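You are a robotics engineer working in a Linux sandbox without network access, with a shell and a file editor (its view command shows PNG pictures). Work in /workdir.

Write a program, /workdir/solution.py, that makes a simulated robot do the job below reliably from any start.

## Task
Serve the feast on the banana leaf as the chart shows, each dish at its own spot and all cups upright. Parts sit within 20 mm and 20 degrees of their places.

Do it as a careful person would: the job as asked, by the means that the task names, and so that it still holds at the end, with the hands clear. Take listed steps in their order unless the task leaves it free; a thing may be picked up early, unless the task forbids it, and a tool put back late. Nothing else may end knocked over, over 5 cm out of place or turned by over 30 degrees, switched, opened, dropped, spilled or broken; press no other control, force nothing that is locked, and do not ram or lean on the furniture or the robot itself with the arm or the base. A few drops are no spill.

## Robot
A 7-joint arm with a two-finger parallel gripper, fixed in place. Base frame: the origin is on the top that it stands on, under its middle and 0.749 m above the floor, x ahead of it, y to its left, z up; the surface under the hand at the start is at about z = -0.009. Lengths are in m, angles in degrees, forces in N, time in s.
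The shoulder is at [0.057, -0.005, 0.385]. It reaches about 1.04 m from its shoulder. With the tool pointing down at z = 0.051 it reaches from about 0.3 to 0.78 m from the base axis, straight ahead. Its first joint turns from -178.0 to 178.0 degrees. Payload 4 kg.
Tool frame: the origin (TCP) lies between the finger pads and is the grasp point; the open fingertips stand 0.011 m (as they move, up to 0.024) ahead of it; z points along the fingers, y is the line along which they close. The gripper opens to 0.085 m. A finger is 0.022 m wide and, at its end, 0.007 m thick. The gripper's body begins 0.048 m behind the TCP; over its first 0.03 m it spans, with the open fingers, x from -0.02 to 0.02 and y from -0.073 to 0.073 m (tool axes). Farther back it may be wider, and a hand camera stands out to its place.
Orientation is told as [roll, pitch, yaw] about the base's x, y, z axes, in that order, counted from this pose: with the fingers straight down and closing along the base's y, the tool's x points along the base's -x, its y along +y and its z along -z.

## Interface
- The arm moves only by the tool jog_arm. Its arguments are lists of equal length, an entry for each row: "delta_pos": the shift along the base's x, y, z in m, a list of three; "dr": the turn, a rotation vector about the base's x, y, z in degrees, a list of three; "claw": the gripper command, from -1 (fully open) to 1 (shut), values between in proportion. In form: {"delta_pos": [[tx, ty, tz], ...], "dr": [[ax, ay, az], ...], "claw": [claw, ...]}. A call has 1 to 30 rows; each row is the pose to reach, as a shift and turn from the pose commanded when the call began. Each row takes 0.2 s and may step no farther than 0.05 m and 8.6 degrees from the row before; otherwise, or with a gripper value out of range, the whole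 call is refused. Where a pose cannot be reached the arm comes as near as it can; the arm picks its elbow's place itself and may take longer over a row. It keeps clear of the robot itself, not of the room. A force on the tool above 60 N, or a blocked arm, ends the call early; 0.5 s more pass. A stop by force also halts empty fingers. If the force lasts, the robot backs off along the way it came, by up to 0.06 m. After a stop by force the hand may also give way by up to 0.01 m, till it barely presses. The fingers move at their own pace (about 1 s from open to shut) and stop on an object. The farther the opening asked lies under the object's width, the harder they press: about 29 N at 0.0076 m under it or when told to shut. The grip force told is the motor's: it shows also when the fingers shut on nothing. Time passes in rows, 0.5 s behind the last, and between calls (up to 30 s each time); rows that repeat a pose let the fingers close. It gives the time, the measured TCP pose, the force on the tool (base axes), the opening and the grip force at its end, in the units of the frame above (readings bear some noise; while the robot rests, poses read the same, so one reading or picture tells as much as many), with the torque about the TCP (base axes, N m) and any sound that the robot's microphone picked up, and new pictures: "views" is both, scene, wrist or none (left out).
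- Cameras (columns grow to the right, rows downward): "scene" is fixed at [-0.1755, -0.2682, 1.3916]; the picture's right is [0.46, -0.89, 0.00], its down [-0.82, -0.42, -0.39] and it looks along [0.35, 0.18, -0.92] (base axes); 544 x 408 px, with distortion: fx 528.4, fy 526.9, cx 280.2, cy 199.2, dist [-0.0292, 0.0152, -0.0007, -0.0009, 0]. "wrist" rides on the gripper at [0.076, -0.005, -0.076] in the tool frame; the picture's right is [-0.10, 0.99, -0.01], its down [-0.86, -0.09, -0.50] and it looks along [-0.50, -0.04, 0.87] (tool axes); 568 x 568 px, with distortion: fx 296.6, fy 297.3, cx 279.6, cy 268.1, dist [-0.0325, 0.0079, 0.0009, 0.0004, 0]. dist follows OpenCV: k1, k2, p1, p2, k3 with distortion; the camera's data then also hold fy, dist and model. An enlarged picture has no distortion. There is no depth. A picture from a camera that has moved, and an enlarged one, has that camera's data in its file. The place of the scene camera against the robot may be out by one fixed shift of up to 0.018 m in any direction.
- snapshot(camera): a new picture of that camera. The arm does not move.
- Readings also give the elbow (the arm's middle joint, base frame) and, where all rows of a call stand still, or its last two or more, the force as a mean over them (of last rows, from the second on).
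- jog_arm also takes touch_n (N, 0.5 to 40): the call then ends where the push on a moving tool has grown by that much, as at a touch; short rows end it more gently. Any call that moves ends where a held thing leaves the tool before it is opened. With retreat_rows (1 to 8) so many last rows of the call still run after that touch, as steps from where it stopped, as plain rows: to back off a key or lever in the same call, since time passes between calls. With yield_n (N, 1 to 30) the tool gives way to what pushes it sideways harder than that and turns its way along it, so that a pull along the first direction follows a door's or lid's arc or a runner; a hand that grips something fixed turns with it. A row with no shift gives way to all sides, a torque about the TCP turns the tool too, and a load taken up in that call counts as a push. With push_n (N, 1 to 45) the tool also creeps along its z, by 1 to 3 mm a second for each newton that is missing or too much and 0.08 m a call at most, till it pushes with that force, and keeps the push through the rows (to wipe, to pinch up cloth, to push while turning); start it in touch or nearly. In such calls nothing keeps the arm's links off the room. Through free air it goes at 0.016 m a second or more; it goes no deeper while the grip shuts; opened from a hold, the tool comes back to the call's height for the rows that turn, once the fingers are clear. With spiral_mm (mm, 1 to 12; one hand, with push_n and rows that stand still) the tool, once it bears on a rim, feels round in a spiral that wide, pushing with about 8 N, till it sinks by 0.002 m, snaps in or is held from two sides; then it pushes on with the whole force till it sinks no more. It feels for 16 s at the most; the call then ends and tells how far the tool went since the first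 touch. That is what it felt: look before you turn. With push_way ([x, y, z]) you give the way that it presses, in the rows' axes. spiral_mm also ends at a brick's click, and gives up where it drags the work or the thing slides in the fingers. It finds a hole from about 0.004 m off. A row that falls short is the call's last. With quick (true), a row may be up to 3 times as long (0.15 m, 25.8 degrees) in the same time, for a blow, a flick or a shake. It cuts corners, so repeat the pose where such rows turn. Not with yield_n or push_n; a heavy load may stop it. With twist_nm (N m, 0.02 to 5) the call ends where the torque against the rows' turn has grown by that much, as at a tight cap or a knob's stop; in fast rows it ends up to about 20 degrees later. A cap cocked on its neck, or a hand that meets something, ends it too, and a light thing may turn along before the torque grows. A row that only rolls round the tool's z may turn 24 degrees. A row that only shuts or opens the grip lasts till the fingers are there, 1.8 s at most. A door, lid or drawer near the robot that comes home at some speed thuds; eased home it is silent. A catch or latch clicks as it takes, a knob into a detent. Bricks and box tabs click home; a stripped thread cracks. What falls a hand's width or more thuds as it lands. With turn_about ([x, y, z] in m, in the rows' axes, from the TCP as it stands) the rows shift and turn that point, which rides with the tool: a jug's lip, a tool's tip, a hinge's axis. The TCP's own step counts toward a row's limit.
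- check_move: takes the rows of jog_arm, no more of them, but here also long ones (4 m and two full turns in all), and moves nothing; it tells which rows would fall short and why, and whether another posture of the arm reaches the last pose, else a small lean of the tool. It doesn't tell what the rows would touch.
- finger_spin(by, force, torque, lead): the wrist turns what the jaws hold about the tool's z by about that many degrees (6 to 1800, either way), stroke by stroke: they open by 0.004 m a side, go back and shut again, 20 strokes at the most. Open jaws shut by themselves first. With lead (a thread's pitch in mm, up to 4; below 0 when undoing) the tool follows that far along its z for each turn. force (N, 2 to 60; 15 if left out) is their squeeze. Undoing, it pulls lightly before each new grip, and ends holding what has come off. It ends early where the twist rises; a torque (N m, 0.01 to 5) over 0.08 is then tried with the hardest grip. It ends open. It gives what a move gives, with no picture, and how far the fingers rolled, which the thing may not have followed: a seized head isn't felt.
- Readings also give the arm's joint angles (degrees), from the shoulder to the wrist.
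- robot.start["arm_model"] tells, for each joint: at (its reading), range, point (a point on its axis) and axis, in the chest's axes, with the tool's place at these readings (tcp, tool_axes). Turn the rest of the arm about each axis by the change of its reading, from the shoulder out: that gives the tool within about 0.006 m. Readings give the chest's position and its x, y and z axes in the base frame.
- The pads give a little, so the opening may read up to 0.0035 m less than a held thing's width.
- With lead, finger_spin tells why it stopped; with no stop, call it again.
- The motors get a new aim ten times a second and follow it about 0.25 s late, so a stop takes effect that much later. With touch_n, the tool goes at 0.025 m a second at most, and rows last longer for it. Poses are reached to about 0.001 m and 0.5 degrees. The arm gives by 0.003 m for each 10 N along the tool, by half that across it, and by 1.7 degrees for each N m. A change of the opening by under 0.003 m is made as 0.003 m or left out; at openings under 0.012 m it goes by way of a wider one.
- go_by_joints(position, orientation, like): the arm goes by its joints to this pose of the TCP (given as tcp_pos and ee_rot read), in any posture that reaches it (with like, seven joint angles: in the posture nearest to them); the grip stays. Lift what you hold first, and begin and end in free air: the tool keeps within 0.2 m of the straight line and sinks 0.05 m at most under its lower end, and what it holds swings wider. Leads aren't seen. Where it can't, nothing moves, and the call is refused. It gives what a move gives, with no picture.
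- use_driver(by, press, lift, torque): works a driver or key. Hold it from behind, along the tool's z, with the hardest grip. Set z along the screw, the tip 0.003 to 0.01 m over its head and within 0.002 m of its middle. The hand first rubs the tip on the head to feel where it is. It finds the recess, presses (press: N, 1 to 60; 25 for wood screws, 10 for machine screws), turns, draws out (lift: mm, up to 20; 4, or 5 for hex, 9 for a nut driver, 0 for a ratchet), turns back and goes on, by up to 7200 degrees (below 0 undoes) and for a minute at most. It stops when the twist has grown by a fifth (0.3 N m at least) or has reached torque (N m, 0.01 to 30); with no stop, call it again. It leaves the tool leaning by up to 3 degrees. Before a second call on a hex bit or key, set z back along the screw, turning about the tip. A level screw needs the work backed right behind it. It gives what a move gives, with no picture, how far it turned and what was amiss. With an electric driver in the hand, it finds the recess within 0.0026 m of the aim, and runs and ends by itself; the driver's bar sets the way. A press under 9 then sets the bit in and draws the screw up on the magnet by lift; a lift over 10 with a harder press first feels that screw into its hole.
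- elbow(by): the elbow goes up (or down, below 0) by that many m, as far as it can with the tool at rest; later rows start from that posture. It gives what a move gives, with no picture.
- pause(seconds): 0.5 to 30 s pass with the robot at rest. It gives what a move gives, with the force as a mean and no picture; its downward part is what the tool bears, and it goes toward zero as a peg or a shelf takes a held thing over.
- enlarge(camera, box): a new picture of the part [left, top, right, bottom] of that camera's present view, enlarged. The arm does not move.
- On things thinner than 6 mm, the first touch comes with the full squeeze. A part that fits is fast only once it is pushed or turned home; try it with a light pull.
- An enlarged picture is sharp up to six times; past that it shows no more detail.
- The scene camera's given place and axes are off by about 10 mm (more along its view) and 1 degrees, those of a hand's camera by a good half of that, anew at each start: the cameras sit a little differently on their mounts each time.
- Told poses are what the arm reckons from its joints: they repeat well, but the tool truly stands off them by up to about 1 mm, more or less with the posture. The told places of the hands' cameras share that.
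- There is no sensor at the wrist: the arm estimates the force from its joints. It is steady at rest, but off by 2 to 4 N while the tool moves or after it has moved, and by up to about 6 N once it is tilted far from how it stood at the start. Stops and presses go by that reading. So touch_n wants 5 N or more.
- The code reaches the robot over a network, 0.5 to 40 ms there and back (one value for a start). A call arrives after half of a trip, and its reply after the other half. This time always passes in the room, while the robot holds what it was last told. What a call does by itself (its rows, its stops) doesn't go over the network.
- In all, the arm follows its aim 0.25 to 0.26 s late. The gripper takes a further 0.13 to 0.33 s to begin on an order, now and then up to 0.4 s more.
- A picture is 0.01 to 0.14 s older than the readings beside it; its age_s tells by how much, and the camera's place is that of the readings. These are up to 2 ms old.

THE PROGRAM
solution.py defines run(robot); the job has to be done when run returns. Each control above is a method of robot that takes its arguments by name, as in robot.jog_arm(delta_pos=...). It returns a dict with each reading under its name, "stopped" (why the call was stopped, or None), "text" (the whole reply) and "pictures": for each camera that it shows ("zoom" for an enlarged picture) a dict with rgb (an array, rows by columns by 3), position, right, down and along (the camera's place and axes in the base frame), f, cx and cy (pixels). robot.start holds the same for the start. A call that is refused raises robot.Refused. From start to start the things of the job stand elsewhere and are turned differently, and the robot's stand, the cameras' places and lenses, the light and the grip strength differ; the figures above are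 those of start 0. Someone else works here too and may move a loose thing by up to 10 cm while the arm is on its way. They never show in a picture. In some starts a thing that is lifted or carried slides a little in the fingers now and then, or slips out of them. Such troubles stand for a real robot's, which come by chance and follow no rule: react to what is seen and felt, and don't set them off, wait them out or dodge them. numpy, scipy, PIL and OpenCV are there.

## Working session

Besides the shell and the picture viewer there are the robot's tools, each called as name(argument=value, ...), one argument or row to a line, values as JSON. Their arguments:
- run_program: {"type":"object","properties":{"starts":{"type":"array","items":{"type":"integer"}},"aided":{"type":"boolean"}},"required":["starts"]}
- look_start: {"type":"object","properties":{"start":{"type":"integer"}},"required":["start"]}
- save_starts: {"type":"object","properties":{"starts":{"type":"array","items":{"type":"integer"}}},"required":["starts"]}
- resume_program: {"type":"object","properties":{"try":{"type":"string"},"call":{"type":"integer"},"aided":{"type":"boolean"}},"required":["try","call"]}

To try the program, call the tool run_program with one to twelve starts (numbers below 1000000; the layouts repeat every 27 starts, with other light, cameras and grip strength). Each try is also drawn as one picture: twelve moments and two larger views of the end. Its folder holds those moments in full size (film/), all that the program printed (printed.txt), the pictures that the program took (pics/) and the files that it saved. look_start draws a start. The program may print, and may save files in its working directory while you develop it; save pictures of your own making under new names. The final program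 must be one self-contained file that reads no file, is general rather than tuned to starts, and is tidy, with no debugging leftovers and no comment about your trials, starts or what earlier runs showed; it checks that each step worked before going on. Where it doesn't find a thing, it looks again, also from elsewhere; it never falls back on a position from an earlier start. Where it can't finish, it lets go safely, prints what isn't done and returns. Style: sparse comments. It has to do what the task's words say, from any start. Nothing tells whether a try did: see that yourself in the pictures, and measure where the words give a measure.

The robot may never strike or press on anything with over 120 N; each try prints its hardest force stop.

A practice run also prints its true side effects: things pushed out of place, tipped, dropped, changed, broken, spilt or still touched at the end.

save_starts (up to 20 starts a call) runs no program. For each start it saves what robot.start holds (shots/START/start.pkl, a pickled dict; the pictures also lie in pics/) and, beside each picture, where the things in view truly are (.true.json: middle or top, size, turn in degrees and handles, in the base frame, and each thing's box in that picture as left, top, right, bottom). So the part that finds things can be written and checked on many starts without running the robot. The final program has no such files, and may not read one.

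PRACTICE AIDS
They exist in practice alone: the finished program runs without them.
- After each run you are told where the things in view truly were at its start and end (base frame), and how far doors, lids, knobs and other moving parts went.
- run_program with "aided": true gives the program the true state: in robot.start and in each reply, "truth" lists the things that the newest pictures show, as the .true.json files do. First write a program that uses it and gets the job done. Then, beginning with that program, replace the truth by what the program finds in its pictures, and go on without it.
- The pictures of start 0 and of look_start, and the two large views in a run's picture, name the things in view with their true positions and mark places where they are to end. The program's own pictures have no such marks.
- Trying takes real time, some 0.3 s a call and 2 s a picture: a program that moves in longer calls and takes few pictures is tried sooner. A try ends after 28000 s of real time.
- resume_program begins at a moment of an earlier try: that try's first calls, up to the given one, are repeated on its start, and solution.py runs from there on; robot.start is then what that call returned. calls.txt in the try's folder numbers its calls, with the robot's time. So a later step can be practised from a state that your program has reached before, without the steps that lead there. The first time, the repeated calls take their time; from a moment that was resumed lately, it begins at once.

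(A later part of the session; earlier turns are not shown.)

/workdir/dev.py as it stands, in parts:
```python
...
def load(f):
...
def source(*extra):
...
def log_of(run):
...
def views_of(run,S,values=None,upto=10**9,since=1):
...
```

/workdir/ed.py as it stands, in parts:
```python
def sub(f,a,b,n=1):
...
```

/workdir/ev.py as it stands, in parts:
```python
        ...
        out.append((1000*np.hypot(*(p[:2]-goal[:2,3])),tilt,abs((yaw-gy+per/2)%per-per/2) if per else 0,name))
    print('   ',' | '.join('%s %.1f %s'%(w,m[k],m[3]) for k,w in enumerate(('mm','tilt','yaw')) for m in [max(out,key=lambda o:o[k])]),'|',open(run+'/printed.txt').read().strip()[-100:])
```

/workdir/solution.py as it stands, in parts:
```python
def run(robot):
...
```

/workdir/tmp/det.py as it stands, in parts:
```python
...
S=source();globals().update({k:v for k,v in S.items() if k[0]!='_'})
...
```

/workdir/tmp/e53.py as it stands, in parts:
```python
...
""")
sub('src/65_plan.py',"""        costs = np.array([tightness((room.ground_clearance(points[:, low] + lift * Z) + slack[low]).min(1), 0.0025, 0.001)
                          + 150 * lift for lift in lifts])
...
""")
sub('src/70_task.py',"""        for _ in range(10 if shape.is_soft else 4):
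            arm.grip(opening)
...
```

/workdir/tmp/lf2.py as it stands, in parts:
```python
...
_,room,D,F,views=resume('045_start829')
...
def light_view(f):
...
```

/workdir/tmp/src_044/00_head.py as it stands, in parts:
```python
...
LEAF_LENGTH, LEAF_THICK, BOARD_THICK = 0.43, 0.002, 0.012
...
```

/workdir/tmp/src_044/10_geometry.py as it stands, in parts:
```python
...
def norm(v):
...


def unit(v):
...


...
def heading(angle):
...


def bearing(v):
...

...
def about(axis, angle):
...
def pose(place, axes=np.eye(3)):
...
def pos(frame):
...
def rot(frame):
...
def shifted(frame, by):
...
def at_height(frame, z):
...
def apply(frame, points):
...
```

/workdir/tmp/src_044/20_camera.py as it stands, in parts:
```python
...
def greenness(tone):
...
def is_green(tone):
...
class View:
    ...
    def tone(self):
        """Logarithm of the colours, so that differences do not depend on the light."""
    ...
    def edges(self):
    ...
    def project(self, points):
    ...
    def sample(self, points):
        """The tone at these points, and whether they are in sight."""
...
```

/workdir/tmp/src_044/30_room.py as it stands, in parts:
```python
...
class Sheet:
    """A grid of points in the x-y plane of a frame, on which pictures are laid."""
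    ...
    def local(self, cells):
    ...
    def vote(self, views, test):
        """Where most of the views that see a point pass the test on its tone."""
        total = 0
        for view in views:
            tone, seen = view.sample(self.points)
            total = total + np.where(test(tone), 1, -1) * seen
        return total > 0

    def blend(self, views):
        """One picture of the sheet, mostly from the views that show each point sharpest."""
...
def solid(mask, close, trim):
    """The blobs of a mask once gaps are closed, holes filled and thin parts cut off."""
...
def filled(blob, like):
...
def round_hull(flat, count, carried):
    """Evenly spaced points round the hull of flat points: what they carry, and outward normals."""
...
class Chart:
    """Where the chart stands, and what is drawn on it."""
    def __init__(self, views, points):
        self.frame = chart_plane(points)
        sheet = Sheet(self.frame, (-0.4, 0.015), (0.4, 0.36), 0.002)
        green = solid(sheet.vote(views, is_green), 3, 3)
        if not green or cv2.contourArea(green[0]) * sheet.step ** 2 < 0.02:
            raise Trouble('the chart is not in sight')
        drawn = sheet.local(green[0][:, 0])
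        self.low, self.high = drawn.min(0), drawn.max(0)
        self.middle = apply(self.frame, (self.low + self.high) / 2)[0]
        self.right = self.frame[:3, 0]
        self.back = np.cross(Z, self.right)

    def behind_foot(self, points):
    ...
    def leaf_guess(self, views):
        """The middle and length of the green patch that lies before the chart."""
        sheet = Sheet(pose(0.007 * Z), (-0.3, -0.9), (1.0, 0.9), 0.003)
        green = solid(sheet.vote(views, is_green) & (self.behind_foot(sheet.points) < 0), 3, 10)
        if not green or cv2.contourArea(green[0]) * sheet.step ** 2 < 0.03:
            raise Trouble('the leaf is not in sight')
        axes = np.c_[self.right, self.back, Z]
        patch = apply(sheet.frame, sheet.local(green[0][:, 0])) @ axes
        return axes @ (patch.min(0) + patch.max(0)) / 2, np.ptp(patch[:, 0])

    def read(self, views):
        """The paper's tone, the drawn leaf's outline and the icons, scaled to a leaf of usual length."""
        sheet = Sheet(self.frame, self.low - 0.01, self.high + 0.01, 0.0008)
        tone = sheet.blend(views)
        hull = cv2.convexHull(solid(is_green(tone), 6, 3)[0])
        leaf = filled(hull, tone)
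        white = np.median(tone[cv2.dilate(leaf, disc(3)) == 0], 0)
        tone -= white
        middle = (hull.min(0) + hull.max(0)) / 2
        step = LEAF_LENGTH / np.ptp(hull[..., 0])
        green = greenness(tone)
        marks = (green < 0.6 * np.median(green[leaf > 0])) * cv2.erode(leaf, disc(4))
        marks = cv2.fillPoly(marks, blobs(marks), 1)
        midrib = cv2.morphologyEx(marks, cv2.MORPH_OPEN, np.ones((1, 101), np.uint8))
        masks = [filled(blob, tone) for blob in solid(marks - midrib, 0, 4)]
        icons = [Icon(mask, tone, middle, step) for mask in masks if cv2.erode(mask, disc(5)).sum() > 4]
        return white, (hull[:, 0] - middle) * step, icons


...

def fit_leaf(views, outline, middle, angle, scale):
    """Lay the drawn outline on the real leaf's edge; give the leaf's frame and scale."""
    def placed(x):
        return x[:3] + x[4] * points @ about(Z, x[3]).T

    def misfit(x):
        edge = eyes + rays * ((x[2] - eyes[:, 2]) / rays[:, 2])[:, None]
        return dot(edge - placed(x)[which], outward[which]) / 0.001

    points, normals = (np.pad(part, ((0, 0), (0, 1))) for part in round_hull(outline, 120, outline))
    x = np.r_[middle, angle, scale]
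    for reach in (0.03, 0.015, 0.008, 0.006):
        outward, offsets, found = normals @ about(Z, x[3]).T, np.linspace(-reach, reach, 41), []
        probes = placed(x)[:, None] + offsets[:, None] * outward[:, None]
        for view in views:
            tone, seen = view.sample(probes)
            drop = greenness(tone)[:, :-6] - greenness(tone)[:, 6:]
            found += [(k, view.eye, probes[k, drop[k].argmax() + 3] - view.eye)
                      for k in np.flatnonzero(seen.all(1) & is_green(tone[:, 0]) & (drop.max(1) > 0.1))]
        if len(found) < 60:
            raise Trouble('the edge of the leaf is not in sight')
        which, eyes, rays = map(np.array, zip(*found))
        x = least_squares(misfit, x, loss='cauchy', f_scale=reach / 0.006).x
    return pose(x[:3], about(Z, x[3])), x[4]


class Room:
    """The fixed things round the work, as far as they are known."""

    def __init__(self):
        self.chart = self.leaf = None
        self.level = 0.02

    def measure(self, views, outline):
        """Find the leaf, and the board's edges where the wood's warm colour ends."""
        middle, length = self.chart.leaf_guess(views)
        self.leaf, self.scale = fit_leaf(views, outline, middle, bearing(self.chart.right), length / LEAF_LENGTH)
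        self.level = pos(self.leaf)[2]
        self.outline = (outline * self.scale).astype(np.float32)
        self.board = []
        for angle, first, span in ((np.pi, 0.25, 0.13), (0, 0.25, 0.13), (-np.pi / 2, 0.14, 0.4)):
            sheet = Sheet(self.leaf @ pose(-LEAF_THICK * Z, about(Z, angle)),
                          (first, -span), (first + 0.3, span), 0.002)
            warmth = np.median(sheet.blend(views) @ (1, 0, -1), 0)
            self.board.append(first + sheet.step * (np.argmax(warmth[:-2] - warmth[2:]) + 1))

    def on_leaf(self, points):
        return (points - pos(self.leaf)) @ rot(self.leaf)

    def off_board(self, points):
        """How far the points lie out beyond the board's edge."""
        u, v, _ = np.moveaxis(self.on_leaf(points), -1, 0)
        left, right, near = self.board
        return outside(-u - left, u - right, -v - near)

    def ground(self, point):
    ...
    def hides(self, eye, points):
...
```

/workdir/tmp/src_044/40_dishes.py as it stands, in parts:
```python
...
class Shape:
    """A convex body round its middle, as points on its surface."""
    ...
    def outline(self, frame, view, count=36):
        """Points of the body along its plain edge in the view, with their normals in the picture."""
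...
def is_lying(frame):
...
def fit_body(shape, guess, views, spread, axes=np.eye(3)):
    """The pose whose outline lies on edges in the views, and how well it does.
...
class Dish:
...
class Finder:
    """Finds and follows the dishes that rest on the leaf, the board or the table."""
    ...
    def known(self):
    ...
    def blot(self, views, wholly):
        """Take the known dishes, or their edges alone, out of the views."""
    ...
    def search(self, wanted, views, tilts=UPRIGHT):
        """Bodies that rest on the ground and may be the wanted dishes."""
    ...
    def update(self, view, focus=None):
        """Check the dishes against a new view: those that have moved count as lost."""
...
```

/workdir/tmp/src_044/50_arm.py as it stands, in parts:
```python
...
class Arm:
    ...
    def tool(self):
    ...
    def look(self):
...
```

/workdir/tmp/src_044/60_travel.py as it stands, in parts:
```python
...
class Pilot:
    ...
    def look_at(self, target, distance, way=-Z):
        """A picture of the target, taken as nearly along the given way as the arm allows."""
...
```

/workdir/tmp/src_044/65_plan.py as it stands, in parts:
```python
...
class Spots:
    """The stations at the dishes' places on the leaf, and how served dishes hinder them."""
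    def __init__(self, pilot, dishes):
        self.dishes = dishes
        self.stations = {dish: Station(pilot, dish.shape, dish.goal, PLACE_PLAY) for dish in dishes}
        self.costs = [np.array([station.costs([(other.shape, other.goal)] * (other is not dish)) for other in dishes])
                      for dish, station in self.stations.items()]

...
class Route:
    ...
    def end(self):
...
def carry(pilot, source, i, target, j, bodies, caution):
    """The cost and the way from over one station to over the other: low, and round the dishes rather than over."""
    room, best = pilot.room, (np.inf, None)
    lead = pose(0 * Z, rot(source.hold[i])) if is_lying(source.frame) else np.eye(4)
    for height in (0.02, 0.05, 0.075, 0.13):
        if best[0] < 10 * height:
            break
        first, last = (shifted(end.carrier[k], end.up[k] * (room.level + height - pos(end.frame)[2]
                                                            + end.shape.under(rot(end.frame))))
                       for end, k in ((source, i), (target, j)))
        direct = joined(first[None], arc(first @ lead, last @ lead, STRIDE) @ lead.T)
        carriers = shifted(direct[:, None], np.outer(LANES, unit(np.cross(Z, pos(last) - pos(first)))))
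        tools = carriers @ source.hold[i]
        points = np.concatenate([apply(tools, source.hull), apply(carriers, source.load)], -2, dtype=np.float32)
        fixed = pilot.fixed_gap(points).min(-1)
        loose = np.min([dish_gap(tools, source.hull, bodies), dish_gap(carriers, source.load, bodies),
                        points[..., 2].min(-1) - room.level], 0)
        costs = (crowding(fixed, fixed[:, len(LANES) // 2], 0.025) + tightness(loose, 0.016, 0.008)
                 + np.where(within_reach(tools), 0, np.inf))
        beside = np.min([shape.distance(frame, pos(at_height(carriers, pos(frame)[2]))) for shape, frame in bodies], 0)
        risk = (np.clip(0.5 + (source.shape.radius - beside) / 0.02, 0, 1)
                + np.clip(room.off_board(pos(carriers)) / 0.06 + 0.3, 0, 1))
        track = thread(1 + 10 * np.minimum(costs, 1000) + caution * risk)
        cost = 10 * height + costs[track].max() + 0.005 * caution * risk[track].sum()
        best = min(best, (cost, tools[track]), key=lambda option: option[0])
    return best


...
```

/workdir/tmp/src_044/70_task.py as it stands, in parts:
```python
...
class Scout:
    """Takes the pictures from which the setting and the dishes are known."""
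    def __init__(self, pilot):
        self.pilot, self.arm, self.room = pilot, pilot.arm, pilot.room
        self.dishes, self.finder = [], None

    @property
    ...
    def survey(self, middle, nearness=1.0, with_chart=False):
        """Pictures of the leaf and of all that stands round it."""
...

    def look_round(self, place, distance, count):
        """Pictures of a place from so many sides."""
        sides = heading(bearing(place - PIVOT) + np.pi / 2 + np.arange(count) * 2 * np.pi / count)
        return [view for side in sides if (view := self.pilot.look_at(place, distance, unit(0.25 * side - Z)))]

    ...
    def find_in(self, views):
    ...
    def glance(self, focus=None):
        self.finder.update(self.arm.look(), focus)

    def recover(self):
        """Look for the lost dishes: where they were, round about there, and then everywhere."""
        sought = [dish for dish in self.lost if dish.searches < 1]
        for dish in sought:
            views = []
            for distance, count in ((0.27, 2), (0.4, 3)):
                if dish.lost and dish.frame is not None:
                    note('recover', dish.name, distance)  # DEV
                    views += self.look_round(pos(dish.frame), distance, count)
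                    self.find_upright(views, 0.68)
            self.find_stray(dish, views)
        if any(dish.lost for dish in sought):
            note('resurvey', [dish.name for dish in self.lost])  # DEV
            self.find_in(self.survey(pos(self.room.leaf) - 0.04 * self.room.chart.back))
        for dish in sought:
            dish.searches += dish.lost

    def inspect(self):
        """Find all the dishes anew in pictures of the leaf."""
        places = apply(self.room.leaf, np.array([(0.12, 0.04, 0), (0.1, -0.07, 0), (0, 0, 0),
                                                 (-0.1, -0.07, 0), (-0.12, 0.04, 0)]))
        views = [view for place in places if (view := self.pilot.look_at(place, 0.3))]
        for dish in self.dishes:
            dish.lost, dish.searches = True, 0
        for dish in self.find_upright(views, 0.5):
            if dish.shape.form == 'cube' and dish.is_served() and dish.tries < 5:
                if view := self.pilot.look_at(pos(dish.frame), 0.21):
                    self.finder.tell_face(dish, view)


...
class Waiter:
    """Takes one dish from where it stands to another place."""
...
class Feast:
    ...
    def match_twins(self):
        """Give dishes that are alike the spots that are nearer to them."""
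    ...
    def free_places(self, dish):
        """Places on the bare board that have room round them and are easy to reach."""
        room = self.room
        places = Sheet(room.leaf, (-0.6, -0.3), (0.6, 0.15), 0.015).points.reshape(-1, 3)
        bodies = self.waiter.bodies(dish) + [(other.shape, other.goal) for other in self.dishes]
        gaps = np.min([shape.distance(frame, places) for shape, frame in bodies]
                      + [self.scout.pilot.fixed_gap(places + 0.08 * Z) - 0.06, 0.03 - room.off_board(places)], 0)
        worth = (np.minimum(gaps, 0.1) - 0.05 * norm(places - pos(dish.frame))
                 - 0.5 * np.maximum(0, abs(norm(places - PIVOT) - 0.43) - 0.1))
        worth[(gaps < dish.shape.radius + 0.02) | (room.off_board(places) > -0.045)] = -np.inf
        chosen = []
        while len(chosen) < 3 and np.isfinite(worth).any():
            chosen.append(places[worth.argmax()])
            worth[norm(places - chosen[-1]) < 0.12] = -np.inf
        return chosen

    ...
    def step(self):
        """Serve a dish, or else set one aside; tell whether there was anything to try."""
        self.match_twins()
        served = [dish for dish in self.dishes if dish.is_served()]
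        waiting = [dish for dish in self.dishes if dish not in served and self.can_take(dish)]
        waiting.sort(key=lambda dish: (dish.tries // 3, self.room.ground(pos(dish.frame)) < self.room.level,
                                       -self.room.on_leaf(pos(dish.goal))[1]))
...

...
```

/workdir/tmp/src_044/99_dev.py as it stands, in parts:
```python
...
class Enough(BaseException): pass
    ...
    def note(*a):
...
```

```bash
cd /workdir/tmp && cat > lf5.py <<'E'
from lf2 import *
d=next(x for x in D if x.name=='beans')
for n in ('177','180'):
    v=light_view('/workdir/runs/044_start829/pics/%s_wrist.png'%n)
    best=max((fit_body(d.shape,shifted(d.goal,np.array([dx,dy,dz])),[v],np.array([.02,.02,.02,.05,.05,1e-6])) for dz in (-.002,.008,.018) for dx in(-.006,.006) for dy in (-.006,.006)),key=lambda r:r[1])
    print(n,'cup in old leaf frame',room.on_leaf(pos(best[0])),'merit %.2f'%best[1],'standing on board would be z=%.4f'%(d.shape.half[2]-LEAF_THICK),'foot r %.4f'%(0.81*d.shape.radius))
print('cut edge now at u=',room.outline[:,0].max()-0.1212)
import re,collections
H=collections.defaultdict(list);N=0
for f in sorted(glob.glob('/workdir/runs/*/dev.txt')):
    name=None;last=None
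    for l in open(f):
        m=re.search(r'\] held (\D+) 0',l)
        if m or '---' in l:
            if name and last is not None: H[SH[name]].append(last)
            name=m.group(1) if m else None;last=None
        m=re.search(r'\] feel \w+ \[([^\]]*)\]',l)
        if m and name: last=float(m.group(1).split()[2])
for k,v in H.items(): print(k,len(v),sorted((round(1000*x) for x in v if x>0.004),reverse=True))
E
python3 lf5.py
```

```text
177 cup in old leaf frame [0.1129 0.0224 0.015 ] merit 0.99 standing on board would be z=0.0128 foot r 0.0203
180 cup in old leaf frame [0.1122 0.022  0.0182] merit 0.98 standing on board would be z=0.0128 foot r 0.0203
cut edge now at u= 0.0928696
small cup 235 []
fritter 76 []
mound 146 [9]
cup 458 [30, 21, 21, 21, 21, 19, 14, 13, 12, 8, 7, 6, 6, 4, 4, 4]
chunk 170 [8, 6]
banana 87 []
pappadam 80 []
tumbler 104 [8, 5, 4, 4]
```

```bash
cd /workdir
cd tmp && python3 - <<'E'
import glob,re,collections
C=collections.Counter()
for f in sorted(glob.glob('/workdir/runs/*/dev.txt')):
    L=open(f).read().split('\n');run=f.split('/')[-2]
    for i,l in enumerate(L):
        m=re.search(r'SLIPPED (\D+) (True|False)',l)
        if m and run[:3] not in ('028','029','030'): C[m.group(1),m.group(2)]+=1
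        m=re.search(r'\] feel \w+ \[([^\]]*)\]',l)
        if m and float(m.group(1).split()[2])>0.018 and 'feel' not in L[i+1] and any('held' in x for x in L[i-4:i]):
            print(run);print('\n'.join('   '+x[:170] for x in L[i-3:i+3]))
print(sorted(C.items()))
E
```

```text
027_start231
   [163 460s] feel False [-0.     -0.     -0.0007] [-0.7, 1.5, 0.8] 0.0
   [165 463s] held beans 0.0467 0.0417 0.0464 31.6
   [167 471s] feel True [ 0.0001 -0.0006  0.0212] [-1.2, 0.9, 0.5] 36.3
   [168 473s] feel True [ 0.0002 -0.0006  0.0212] [-1.2, 0.9, -0.1] 37.2
   [169 474s] peek beans [0.5209801108132694, 0.8535688162866506, 0.0, 0.37747125702154827, -0.8535688162866507, 0.5209801108132694, 0.0, 0.12245807401790557, 0.0, 0.0, 1.0,
   [173 481s] --- serve fritter 0 [ 0.5237 -0.0549  0.0181]
028_start239
   [233 541s] feel False [ 0.     -0.0003 -0.0007] [-0.6, -0.2, 0.0] 0.1
   [235 543s] held pumpkin 0.0525 0.0475 0.052 20.5
   [237 549s] feel True [-0.0001 -0.0003  0.0208] [-0.9, 0.6, 1.3] 24.3
   [238 551s] feel True [ 0.0003 -0.0005  0.0207] [-0.3, -0.2, 0.5] 24.4
   [239 553s] peek pumpkin [-0.05463121098478816, 0.9985066002717935, 0.0, 0.3695291004655201, -0.9985066002717935, -0.05463121098478816, 0.0, -0.2398796474225769, 0.0, 0.0,
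   [243 558s] --- serve fritter 0 [0.2018 0.2254 0.0209]
029_start222
   [690 1477s] feel False [ 0.0003 -0.0004  0.0003] [0.0, 1.8, -0.1] 0.1
   [692 1479s] held curd 0.0498 0.0448 0.0491 35.0
   [694 1486s] feel True [-0.0005  0.0001  0.0305] [-0.6, 1.7, -0.3] 34.8
   [695 1487s] feel True [-0.0001 -0.      0.0302] [0.7, 1.2, 0.7] 34.5
   [696 1489s] check curd 0.53 0.41 0.0052 [0.07 0.03 0.12]
   [699 1493s] check curd 0.0 -0.71 0.0 [0.06 0.03 0.17]
038_start272
   [42 251s] feel False [ 0.0003 -0.0002  0.0001] [-0.1, 0.4, 0.7] 0.2
   [43 253s] held curd 0.0477 -4.0 -0.5 38.1
   [46 258s] feel True [0.0006 0.0006 0.0206] [-0.2, 0.7, 0.0] 46.9
   [47 260s] feel True [0.0005 0.0003 0.0206] [-1.2, -0.2, 0.0] 46.7
   [51 266s] --- serve beet 0 [0.5207 0.0998 0.0188]
   [51 269s] travel 0.66 False [ 0.21  0.47  0.1   0.   -0.   -2.57]
041_start365
   [115 241s] feel False [-0.0003  0.0004 -0.0003] [-1.4, -1.3, 1.1] 0.0
   [116 242s] held avial 0.0523 -4.0 -1.2 12.2
   [119 249s] feel True [-0.0005  0.0002  0.0199] [-0.5, -0.4, -1.0] 14.9
   [120 250s] feel True [-0.0005  0.0001  0.0199] [-0.5, -1.1, -0.2] 14.9
   [121 252s] check avial 0.97 0.88 0.0113 [ 0.02 -0.11  0.07]
   [123 257s] feel True [ 0.0008 -0.0007  0.0192] [-0.5, -0.1, 0.7] 14.8
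041_start372
   [42 162s] feel False [-0.      0.      0.0004] [0.9, 0.6, 0.1] 0.2
   [43 164s] held thoran 0.0505 -4.0 -1.2 18.0
   [46 173s] feel True [0.0008 0.0004 0.0211] [1.3, -0.5, 1.5] 18.0
   [47 174s] feel True [0.0008 0.0002 0.0212] [1.1, -0.8, 1.6] 18.1
   [48 176s] check thoran 0.89 0.71 0.0121 [-0.07 -0.04  0.11]
   [50 185s] feel True [-0.003  -0.0038  0.0209] [0.1, 0.4, -0.2] 18.5
[(('avial', 'True'), 1), (('beet', 'True'), 1), (('chunk', 'True'), 1), (('fritter', 'False'), 3), (('mango', 'False'), 1), (('milk payasam', 'False'), 1), (('milk payasam', 'True'), 1), (('pappadam', 'False'), 1), (('rice', 'False'), 1)]
```

```bash
cd /workdir && cat src/00_head.py | head -40 && grep -n "^def " src/10_geometry.py | tr '\n' ' ' && python3 - <<'E'
from ed import sub
f='src/30_room.py'
sub(f,'''        """Where most of the views that see a point pass the test on its tone."""''','''        """1 where most of the views that see a point pass the test on its tone, -1 where most fail it."""''')
sub(f,'''        return total > 0
''','''        return np.sign(total)
''')
sub(f,"green = solid(sheet.vote(views, is_green), 3, 3)","green = solid(sheet.vote(views, is_green) > 0, 3, 3)")
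sub(f,"solid(sheet.vote(views, is_green) & (self.behind_foot","solid((sheet.vote(views, is_green) > 0) & (self.behind_foot")
sub(f,'''def fit_leaf(views''','''def leaf_edge(outline):
    """Points round the outline with their outward normals, in three dimensions."""
    return [np.pad(part, ((0, 0), (0, 1))) for part in round_hull(outline, 120, outline)]


def fit_leaf(views''')
sub(f,'''    points, normals = (np.pad(part, ((0, 0), (0, 1))) for part in round_hull(outline, 120, outline))
''','''    points, normals = leaf_edge(outline)
''')
sub(f,'''    """The fixed things round the work, as far as they are known."""''','''    """The chart, the board and the leaf, as far as they are known."""''')
sub(f,'''        self.board = []
''','''        self.board, self.edges = self.leaf, []
''')
sub(f,"sheet = Sheet(self.leaf @ pose(-LEAF_THICK * Z","sheet = Sheet(self.board @ pose(-LEAF_THICK * Z")
sub(f,'''            self.board.append(first + sheet.step * (np.argmax(warmth[:-2] - warmth[2:]) + 1))
''','''            self.edges.append(first + sheet.step * (np.argmax(warmth[:-2] - warmth[2:]) + 1))

    def doubts_leaf(self, view):
        """Tell whether the view lacks much of the leaf's edge where it should show it."""
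        points, normals = leaf_edge(self.outline)
        probes = apply(self.leaf, np.vstack([points - 0.01 * normals, points + 0.01 * normals])).reshape(2, -1, 3)
        (inner, outer), seen = view.sample(probes)
        seen = seen.all(0) & ~self.hides(view.eye, probes[1]) & (unit(view.eye - probes[1])[:, 2] > 0.5)
        lacking = seen & (greenness(inner) - greenness(outer) < 0.07)
        note('leaf edge', lacking.sum(), seen.sum())  # DEV
        return lacking.sum() > 5 + 0.35 * seen.sum()

    def find_leaf(self, views):
        """Where the leaf lies now: its outline is laid on the most green, then on the edge."""
        options = []
        for angle in bearing(self.leaf[:3, 0]) + np.radians(np.arange(-60, 61, 3)):
            sheet = Sheet(pose(pos(self.leaf), about(Z, angle)), (-0.48, -0.36), (0.48, 0.36), 0.006)
            green = np.maximum(sheet.vote(views, is_green), -0.3) * (self.chart.behind_foot(sheet.points) < 0)
            cells = ((self.outline - self.outline.min(0)) / sheet.step).round().astype(np.int32)
            pattern = filled(cells, np.zeros(cells.max(0)[::-1] + 1)).astype(np.float32)
            _, merit, _, corner = cv2.minMaxLoc(cv2.matchTemplate(green.astype(np.float32), pattern, cv2.TM_CCORR))
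            options.append((merit, apply(sheet.frame, sheet.local(corner - self.outline.min(0) / sheet.step))[0], angle))
        _, middle, angle = max(options, key=lambda option: option[0])
        return at_height(fit_leaf(views, self.outline, middle, angle, 1.0)[0], self.level)
''')
sub(f,'''        u, v, _ = np.moveaxis(self.on_leaf(points), -1, 0)
        left, right, near = self.board
''','''        u, v, _ = np.moveaxis((points - pos(self.board)) @ rot(self.board), -1, 0)
        left, right, near = self.edges
''')
f='src/65_plan.py'
sub(f,'''    for height in (0.02, 0.05, 0.075, 0.13):
''','''    # A cup that slides down must leave the fingers before it can scrape along and catch the leaf's edge.
    lowest = source.shape.half[2] + 0.014 if source.shape.is_cup else 0.02
    for height in (lowest, 0.05, 0.075, 0.13):
''')
E
cat > tmp/lf6.py <<'E'
from w import *
def load_room(R):
    E=pickle.load(open(R+'/first.pkl','rb'))
    room=Room();vars(room).update(E['room']);room.chart=Chart.__new__(Chart);vars(room.chart).update(E['chart'])
    if not hasattr(room,'edges'): room.edges,room.board=room.board,room.leaf
    return E,room
def go(R):
    E,room=load_room(R);true=room.leaf;rng=np.random.default_rng(int(R[-3:].strip('t')));m=[]
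    S['note']=lambda *a:m.append(a[1:])
    V=views_of(R,S,E['cal'],10**9,E['call']+1)[0]
    shapes={k:Shape(f,p,np.multiply(s,room.scale/1000)) for k,(f,p,*s) in SHAPES.items()}
    G=[v for v in V if 0.13<v.eye[2]<0.22];fa=[];det=[]
    def moved(d,a):
        return true@pose(d*heading(rng.uniform(0,6.28)),about(Z,rng.uniform(-a,a)))
    for v in G:
        room.leaf=true;room.doubts_leaf(v);fa.append((*m[-1],v.call))
        if norm((v.eye-pos(true))[:2])<0.22:
            row=[]
            for d,a in ((0.02,0.05),(0.05,0.1),(0.1,0.2)):
                room.leaf=moved(d,a);room.doubts_leaf(v);row.append(m[-1])
            det.append(row)
    last=[v for v in V[-7:] if v.eye[2]>0.24][-5:];errs=[];t=time.time()
    for d,a in ((0,0),(0.03,0.2),(0.12,0.6)):
        room.leaf=moved(d,a)
        try: errs.append(1000*norm(apply(room.find_leaf(last),leaf_edge(room.outline)[0])-apply(true,leaf_edge(room.outline)[0])).max())
        except Trouble: errs.append(-1)
    return R.split('/')[-1],fa,det,errs,len(last),(time.time()-t)/3
if __name__=='__main__':
    from multiprocessing import Pool
    cv2.setNumThreads(0)
    runs=[os.path.dirname(f) for f in sorted(glob.glob('/workdir/runs/*/end.pkl')) if f.split('/')[-2][:3]>='027']
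    R=Pool(2).map(go,runs);pickle.dump(R,open('lf6.pkl','wb'));print(len(R),'time',np.mean([r[5] for r in R]))
    print('fit median',np.median([r[3] for r in R],0),[(r[0],np.round(r[3],1),r[4]) for r in R if max(r[3])>3 or min(r[3])<0])
    FA=np.array([x for r in R for x in r[1]]);DT=np.array([x for r in R for x in r[2]])
    for c,k in ((5,.35),(5,.5),(8,.35),(8,.5),(12,.35),(12,.5)):
        print(c,k,'false',(FA[:,0]>c+k*FA[:,1]).sum(),'of',len(FA),'detected',(DT[...,0]>c+k*DT[...,1]).mean(0))
E
cd tmp && time python3 lf6.py
```

```text
"""Serve the banana leaf feast as its chart shows."""
from dataclasses import dataclass, replace
from functools import cached_property, reduce
from itertools import combinations, product

import cv2
import numpy as np
from scipy.optimize import least_squares, linear_sum_assignment
from scipy.spatial.transform import Rotation

X, Y, Z = np.eye(3)
PIVOT = np.array([0.06, 0.0, 0.0])  # foot of the arm's first axis
POST = np.array([-0.057, 0.17, 0.0])  # foot of the scene camera's post
DOWN = np.diag([1.0, -1.0, -1.0])  # fingers down, camera toward +x
TOLD_ZERO = np.diag([-1.0, 1.0, -1.0])
FULL_OPEN = 0.085
HIGH = 0.38
TALLEST = 0.06  # no dish stands higher over the leaf
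LEAF_LENGTH, LEAF_THICK, BOARD_THICK = 0.43, 0.002, 0.012


class Trouble(Exception):
    """A step did not work."""


3:def norm(v): 7:def unit(v): 11:def dot(a, b): 15:def heading(angle): 19:def bearing(v): 23:def turn(vector): 28:def turn_vector(matrix): 33:def about(axis, angle): 37:def pose(place, axes=np.eye(3)): 44:def pos(frame): 48:def rot(frame): 52:def shifted(frame, by): 56:def at_height(frame, z): 60:def backed(frame, by): 64:def apply(frame, points): 68:def gap_between(a, b): 72:def fractions(distance, angle, step): 77:def line(a, b, step=0.04): 85:def lean_to(way): 90:def to_polar(frame): 100:def from_polar(polar): 107:def arc(a, b, step=0.04, tuck=0.0): 121:def joined(*legs): 126:def outside(*excesses): 134:def tip_ahead(opening): 139:def hand_parts(opening): 157:def hand_points(opening, spacing): 171:def post_clearance(points): 175:def body_clearance(points): 63 time 0.37304185937952117
fit median [0.5263 0.5161 0.5109] [('028_start218', array([119. ,  77.9,  -1. ]), 5), ('028_start241', array([-1. ,  0.6, -1. ]), 5), ('028_start242', array([103.7, 105.6, 104.8]), 5), ('038_start304', array([102.9,  84.9, 104.6]), 5)]
5 0.35 false 28 of 2747 detected [0.7274 0.8605 0.8942]
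5 0.5 false 3 of 2747 detected [0.4814 0.679  0.7176]
8 0.35 false 8 of 2747 detected [0.5922 0.7491 0.7786]
8 0.5 false 1 of 2747 detected [0.3132 0.4996 0.5347]
12 0.35 false 2 of 2747 detected [0.384  0.5459 0.5627]
12 0.5 false 0 of 2747 detected [0.1444 0.2614 0.2943]
real	1m16.245s
user	2m11.012s
sys	0m8.281s
```

```bash
cd /workdir/tmp && cat > lf7.py <<'E'
from lf6 import *
R=pickle.load(open('lf6.pkl','rb'));ims=[]
def show(v,room,txt):
    P=apply(room.leaf,leaf_edge(room.outline)[0])
    im=v.rgb[...,::-1].copy();cv2.polylines(im,[v.project(P).round().astype(np.int32)],True,(0,0,255),2);im=cv2.resize(im,(200,200),interpolation=cv2.INTER_AREA);cv2.putText(im,txt,(3,192),0,0.45,(0,255,255),1);ims.append(im)
for n in ('028_start218','028_start241','028_start242','038_start304'):
    run='/workdir/runs/'+n;E,room=load_room(run);V=views_of(run,S,E['cal'],10**9,len(log_of(run))-40)[0]
    for v in [v for v in V[-7:] if v.eye[2]>0.24][-5:][::2]: show(v,room,n)
    print(n,open(run+'/printed.txt').read()[-80:].strip())
for r in R:
    for a,b,c in r[1]:
        if a>7+.35*b:
            run='/workdir/runs/'+r[0];E,room=load_room(run);show(views_of(run,S,E['cal'],c,c)[0][0],room,'%s %d/%d'%(r[0],a,b))
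ims+= [0*ims[0]]*(-len(ims)%6)
cv2.imwrite('l4.png',np.vstack([np.hstack(ims[i:i+6]) for i in range(0,len(ims),6)]))
E
python3 lf7.py
```

```text
028_start218 The feast is served.
028_start241 The feast is served.
028_start242 The feast is served.
038_start304 The feast is served.
```

View /workdir/tmp/l4.png

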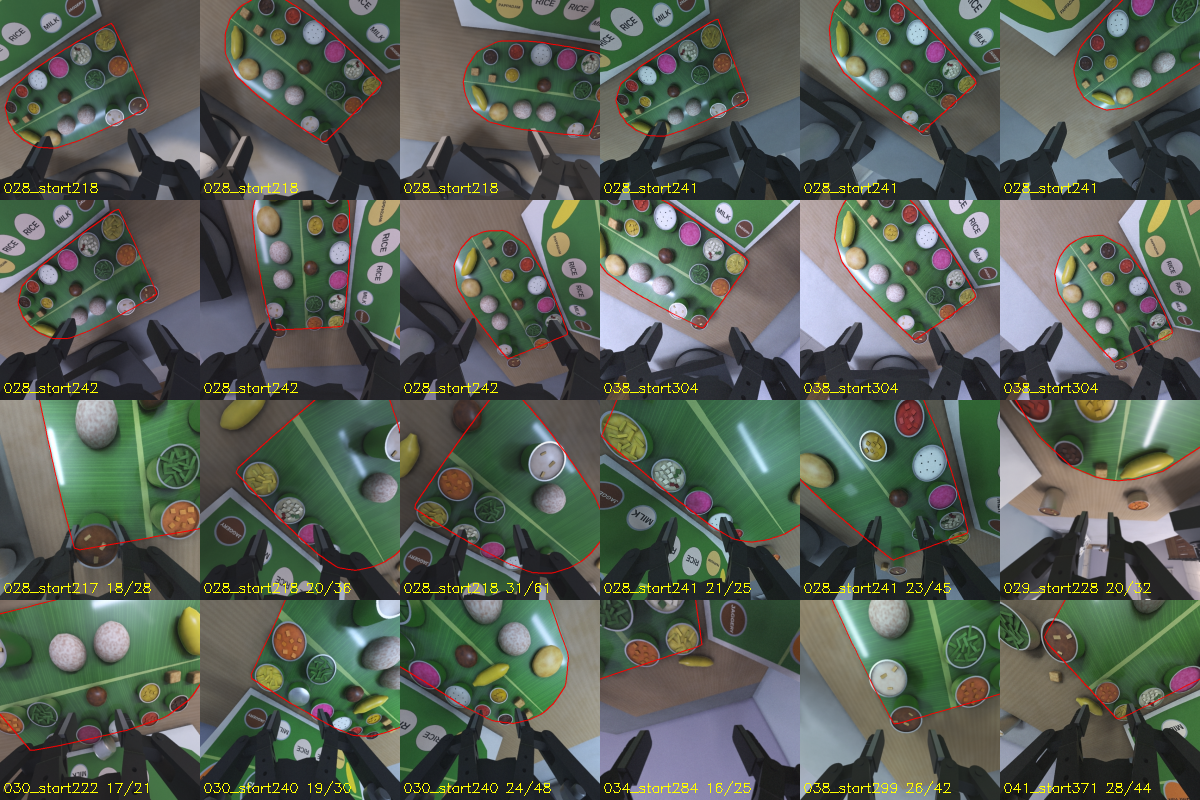

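```bash
cd /workdir/tmp && cat > lf8.py <<'E'
from lf6 import load_room
from w import *
def go(R):
    E,room=load_room(R)
    V0=views_of(R,S,E['cal'],E['call'],1)[0][:18]
    P,N=leaf_edge(room.outline)
    def g(V,pts):
        x=np.concatenate([greenness(t[s]) for t,s in (v.sample(pts) for v in V)]);return np.percentile(x,(25,50,75))
    ch=Sheet(room.chart.frame,room.chart.low,room.chart.high,0.005).points.reshape(-1,3)
    tab=apply(room.leaf,np.array([(u,v,0) for u in(-.5,.5) for v in np.linspace(-.15,.15,10)]))
    return R.split('/')[-1],np.r_[g(V0,apply(room.leaf,P-0.015*N))[:2],g(V0,apply(room.leaf,P+0.012*N))[1:],g(V0,tab)[2],g(V0,ch)[2],greenness(E['white'])]
if __name__=='__main__':
    from multiprocessing import Pool
    cv2.setNumThreads(0)
    runs={f.split('/')[-2][4:]:os.path.dirname(f) for f in sorted(glob.glob('/workdir/runs/*/first.pkl'))}
    R=Pool(2).map(go,list(runs.values()));R.sort(key=lambda r:r[1][1]);print(len(R),'leaf25 leaf50 wood50 wood75 table75 chart75 white')
    for r in R[:9]+R[-3:]: print(r[0],r[1].round(2))
    A=np.array([r[1] for r in R]);print(A.min(0).round(2),A.max(0).round(2),A.mean(0).round(2),A.std(0).round(3),sep='\n')
E
python3 lf8.py; grep -n "is_green" ../src/*.py | cut -c1-150
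```

```text
59 leaf25 leaf50 wood50 wood75 table75 chart75 white
043_start371 [ 0.02  0.27 -0.06 -0.05 -0.    0.53  0.01]
037_start218 [ 0.23  0.3  -0.07 -0.06 -0.11  0.44 -0.11]
037_start241 [ 0.26  0.34  0.02  0.03 -0.11  0.55 -0.07]
028_start242 [ 0.26  0.34 -0.12 -0.1  -0.16  0.39 -0.13]
038_start304 [ 0.14  0.34 -0.09 -0.08 -0.14  0.47 -0.11]
037_start222 [ 0.25  0.35 -0.11 -0.1  -0.09  0.43 -0.07]
038_start306 [ 0.22  0.36 -0.09 -0.08 -0.12  0.49 -0.11]
038_start272 [ 0.29  0.36 -0.16 -0.15 -0.02  0.44 -0.05]
040_start353 [ 0.24  0.36 -0.16 -0.15 -0.17  0.45 -0.09]
034_start290 [ 0.5   0.58 -0.06 -0.05  0.03  0.59  0.02]
038_start321 [ 0.53  0.61 -0.03 -0.02  0.06  0.62  0.05]
038_start271 [ 0.51  0.61 -0.03 -0.    0.03  0.63 -0.  ]
[ 0.02  0.27 -0.19 -0.18 -0.17  0.38 -0.14]
[0.53 0.61 0.02 0.04 0.06 0.7  0.05]
[ 0.34  0.44 -0.08 -0.06 -0.06  0.53 -0.04]
[0.093 0.077 0.044 0.045 0.054 0.074 0.044]
../src/20_camera.py:18:def is_green(tone):
../src/20_camera.py:104:        green = cv2.blur(is_green(self.tone).astype(np.float32), (61, 61))
../src/30_room.py:87:        green = solid(sheet.vote(views, is_green) > 0, 3, 3)
../src/30_room.py:107:        green = solid((sheet.vote(views, is_green) > 0) & (self.behind_foot(sheet.points) < 0), 3, 10)
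../src/30_room.py:118:        hull = cv2.convexHull(solid(is_green(tone), 6, 3)[0])
../src/30_room.py:185:                      for k in np.flatnonzero(seen.all(1) & is_green(tone[:, 0]) & (drop.max(1) > 0.1))]
../src/30_room.py:228:            green = np.maximum(sheet.vote(views, is_green), -0.3) * (self.chart.behind_foot(sheet.points) < 0)
```

```bash
cd /workdir && python3 - <<'E'
from ed import sub
import re
f='src/30_room.py'
sub(f,'''        """1 where most of the views that see a point pass the test on its tone, -1 where most fail it."""''','''        """Where most of the views that see a point pass the test on its tone."""''')
sub(f,'''        return np.sign(total)
''','''        return total > 0
''')
sub(f,"green = solid(sheet.vote(views, is_green) > 0, 3, 3)","green = solid(sheet.vote(views, is_green), 3, 3)")
sub(f,"solid((sheet.vote(views, is_green) > 0) & (self.behind_foot","solid(sheet.vote(views, is_green) & (self.behind_foot")
sub(f,'''            drop = greenness(tone)[:, :-6] - greenness(tone)[:, 6:]
''','''            green = greenness(tone)
            drop = green[:, :-6] - green[:, 6:]
''')
sub(f,"seen.all(1) & is_green(tone[:, 0]) & (drop","seen.all(1) & (green[:, 0] > 0.1) & (drop")
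s=open(f).read()
a=s.index("    def find_leaf(self");b=s.index("    def on_leaf(self")
s=s[:a]+'''    def find_leaf(self, views):
        """Where the leaf lies now: its outline is laid on the most green, and then on the edge."""
        corner, options = self.outline.min(0), []
        for angle in bearing(self.leaf[:3, 0]) + np.radians(np.arange(-60, 61, 4)):
            sheet = Sheet(pose(pos(self.leaf), about(Z, angle)), (-0.45, -0.33), (0.45, 0.33), 0.006)
            green = np.maximum(greenness(sheet.blend(views)), 0) * (self.chart.behind_foot(sheet.points) < 0)
            cells = ((self.outline - corner) / sheet.step).round().astype(np.int32)
            pattern = cv2.fillPoly(np.zeros(cells.max(0)[::-1] + 1, np.float32), [cells], 1)
            _, merit, _, cell = cv2.minMaxLoc(cv2.matchTemplate(green, pattern, cv2.TM_CCORR))
            options.append((merit, angle, apply(sheet.frame, sheet.local(cell - corner / sheet.step))[0]))
        _, angle, middle = max(options)
        return at_height(fit_leaf(views, self.outline, middle, angle, 1.0)[0], self.level)

    def is_leaf_at(self, frame):
        edge = leaf_edge(self.outline)[0]
        return norm(apply(frame, edge) - apply(self.leaf, edge)).max() < 0.006

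'''+s[b:]
open(f,'w').write(s)
E
cd tmp && python3 - <<'E'
s=open('lf6.py').read()
s=s.replace("""    for v in G:
""","""    Dd=[Dish(n,shapes[mm[1]],mm[3],g,f,l) for mm,(n,g,f,l) in zip(MENU,E['dishes'])];Fi=Finder(room,E['white'],Dd)
    import re
    ev=[(int(x.group(1)),x.group(2)) for x in re.finditer(r'\\[(\\d+) \\d+s\\] held (\\D+) 0',open(R+'/dev.txt').read())]
    for v in G:
        while ev and ev[0][0]<v.call:
            n=ev.pop(0)[1];d=next((d for d in Dd if d.name==n and d.frame is not d.goal),None)
            if d: d.frame,d.lost=d.goal,False
        Fi.blot([v],True)
""").replace(">='027'",">='027' and f.split('/')[-2][:3] not in ('029','030')")
open('lf6.py','w').write(s)
E
time python3 lf6.py
```

```text
51 time 0.3232503233392255
fit median [0.516  0.5129 0.5044] []
5 0.35 false 0 of 2156 detected [0.5274 0.7217 0.8269]
5 0.5 false 0 of 2156 detected [0.2968 0.5442 0.6422]
8 0.35 false 0 of 2156 detected [0.3595 0.5495 0.6387]
8 0.5 false 0 of 2156 detected [0.1528 0.3383 0.4134]
12 0.35 false 0 of 2156 detected [0.1634 0.3295 0.3949]
12 0.5 false 0 of 2156 detected [0.0398 0.1519 0.1952]
real	0m56.011s
user	1m37.198s
sys	0m4.152s
```

```bash
cd /workdir && python3 - <<'E'
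from ed import sub
f='src/70_task.py'
sub(f,'''        self.dishes, self.finder = [], None
''','''        self.dishes, self.finder, self.leaf_in_doubt = [], None, False
''')
sub(f,'''    def look_round(self, place''','''    def survey_again(self):
        return self.survey(pos(self.room.board) - 0.04 * self.room.chart.back)

    def look_at_leaf(self):
        places = np.array([(0.12, 0.04, 0), (0.1, -0.07, 0), (0, 0, 0), (-0.1, -0.07, 0), (-0.12, 0.04, 0)])
        return [view for place in apply(self.room.leaf, places) if (view := self.pilot.look_at(place, 0.3))]

    def look_round(self, place''')
sub(f,'''        self.finder.update(self.arm.look(), focus)

    def recover(self):
        """Look for the lost dishes: where they were, round about there, and then everywhere."""
''','''        view = self.arm.look()
        self.finder.update(view, focus)
        self.leaf_in_doubt |= self.room.doubts_leaf(view)

    def follow_leaf(self, views):
        """If the views show that the leaf has moved, find it and every dish anew; tell whether it has."""
        room, self.leaf_in_doubt = self.room, False
        with suppress(Trouble):
            if room.is_leaf_at(room.find_leaf(views)):
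                return False
        views = views + self.survey_again()
        leaf = room.find_leaf(views)
        note('LEAF', room.on_leaf(pos(leaf)), np.degrees(bearing(leaf[:3, 0] @ rot(room.leaf))))  # DEV
        if room.is_leaf_at(leaf):
            return False
        print(f'The leaf has moved by {1000 * norm(pos(leaf) - pos(room.leaf)):.0f} mm; serving where it lies now.')
        change = leaf @ np.linalg.inv(room.leaf)
        for dish in self.dishes:
            if dish.frame is not None and room.ground(pos(dish.frame)) == room.level:
                dish.frame = change @ dish.frame
            dish.goal, dish.lost, dish.searches = change @ dish.goal, True, 0
        room.leaf = leaf
        self.find_in(views)
        return True

    def recover(self):
        """Look for the lost dishes: where they were, round about there, and then everywhere."""
        if self.leaf_in_doubt or sum(dish.searches < 1 for dish in self.lost) > 2:
            self.follow_leaf(self.look_at_leaf())
''')
sub(f,'''self.find_in(self.survey(pos(self.room.leaf) - 0.04 * self.room.chart.back))''','''self.find_in(self.survey_again())''')
sub(f,'''        """Find all the dishes anew in pictures of the leaf."""
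        places = apply(self.room.leaf, np.array([(0.12, 0.04, 0), (0.1, -0.07, 0), (0, 0, 0),
                                                 (-0.1, -0.07, 0), (-0.12, 0.04, 0)]))
        views = [view for place in places if (view := self.pilot.look_at(place, 0.3))]
''','''        """Find the leaf and all the dishes on it anew."""
        views = self.look_at_leaf()
        if self.follow_leaf(views):
            return
''')
sub(f,"places = Sheet(room.leaf, (-0.6","places = Sheet(room.board, (-0.6")
sub(f,'''        self.match_twins()
''','''        if self.spots.leaf is not self.room.leaf:
            self.spots = Spots(self.scout.pilot, self.dishes)
        self.match_twins()
''')
sub('src/65_plan.py','''        self.dishes = dishes
        self.stations''','''        self.dishes, self.leaf = dishes, pilot.room.leaf
        self.stations''')
sub('src/00_head.py','from dataclasses','from contextlib import suppress\nfrom dataclasses')
sub('tmp/w.py',"    shapes={k:","    if not hasattr(room,'edges'): room.edges,room.board=room.board,room.leaf\n    shapes={k:")
E
cat > tmp/x15.py <<'E'


_transfer = Waiter.transfer
_state = dict(n=0, done=False)
def _shove(self, dish, route):
    _state['n'] += 1
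    at = int(self.pilot.focal * 10) % 9 + 1
    if not _state['done'] and _state['n'] >= at and dish.shape.is_cup and self.room.ground(pos(dish.frame)) < self.room.level \
            and self.room.off_board(pos(route.way)).max() < -0.02 and not is_lying(dish.frame):
        low = pos(route.source.tool[route.take])[2] + 0.0003
        if pos(route.way)[:, 2].max() - low < 0.047 and np.ptp(pos(route.way)[:, 2]) < 0.003:
            _state['done'] = True
            edge = apply(self.room.leaf, leaf_edge(self.room.outline)[0])
            k = np.argmax(norm((pos(route.way)[:, None] - edge)[..., :2]).min(1) < 0.03)
            last = min(k + 3 + at % 4, len(route.way) - 2)
            route.way = route.way.copy()
            route.way[max(k - 3, 0):last, 2, 3] = low
            note('DEV SHOVE', dish.name, at, k, last, len(route.way))
            print('DEV shove', dish.name, at)
    _transfer(self, dish, route)
Waiter.transfer = _shove
E
EXTRA=tmp/x15.py ./build.sh; cat ev.py | head -50
```

```text
2162 solution.py
import sys,glob,pickle,re,os,numpy as np
from collections import Counter
KEY={'thoran':'thoran','curd':'curd','beet':'beet','avial':'avial','fried bean':'beans','pumpkin':'pumpkin','ginger':'ginger','mango':'mango','lime':'lime','jaggery pay':'jaggery payasam','milk':'milk payasam','mound':'rice','papp':'pappadam','fritter':'fritter','chunk':'chunk','small banana':'banana'}
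def nm(t): return next((v for k,v in KEY.items() if k in t['name']),None)
for run in sorted(sum((glob.glob('/workdir/runs/%s*'%p) for p in sys.argv[1:]),[])):
    L=pickle.load(open(run+'/log.pkl','rb'));txt=open(run+'/dev.txt').read()
    C=Counter(re.findall(r'PICK FAILED|SLIPPED|BACK|CARRY STOP|TRAVEL STOPPED|recover|resurvey|no route|parked at|held',txt))
    print(os.path.basename(run),len(L),'calls',[r['t'] for _,_,r in L if 't' in r][-1],'s',dict(C))
    if not os.path.exists(run+'/end.pkl'): print('   NO END');continue
    E=pickle.load(open(run+'/end.pkl','rb'))
    last=max(int(m) for m in re.findall(r'\[(\d+) \d+s\] (?:feel|held)',txt) or [0])
    T=[t for _,_,r in L[last+2:] for t in r.get('truth') or []]
    out=[]
    for name,goal,frame,lost in E['dishes']:
        per={'chunk':90,'banana':360}.get(name);gy=np.degrees(np.arctan2(goal[1,0],goal[0,0]))
        c=[t for t in T if nm(t)==name and (name not in ('chunk','rice') or lost or np.hypot(*(t['centre'][:2]-frame[:2,3]))<0.015)]
        if c:
            t=min(c,key=lambda t:np.hypot(*(t['centre'][:2]-goal[:2,3])));p,tilt,yaw=t['centre'],t['tilt'],t['yaw']
        elif lost: out.append((999,0,0,name+' LOST'));continue
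        else: p,tilt,yaw=frame[:3,3],np.degrees(np.arccos(min(1,frame[2,2]))),np.degrees(np.arctan2(frame[1,0],frame[0,0]));name+='*'
        out.append((1000*np.hypot(*(p[:2]-goal[:2,3])),tilt,abs((yaw-gy+per/2)%per-per/2) if per else 0,name))
    print('   ',' | '.join('%s %.1f %s'%(w,m[k],m[3]) for k,w in enumerate(('mm','tilt','yaw')) for m in [max(out,key=lambda o:o[k])]),'|',open(run+'/printed.txt').read().strip()[-100:])
```

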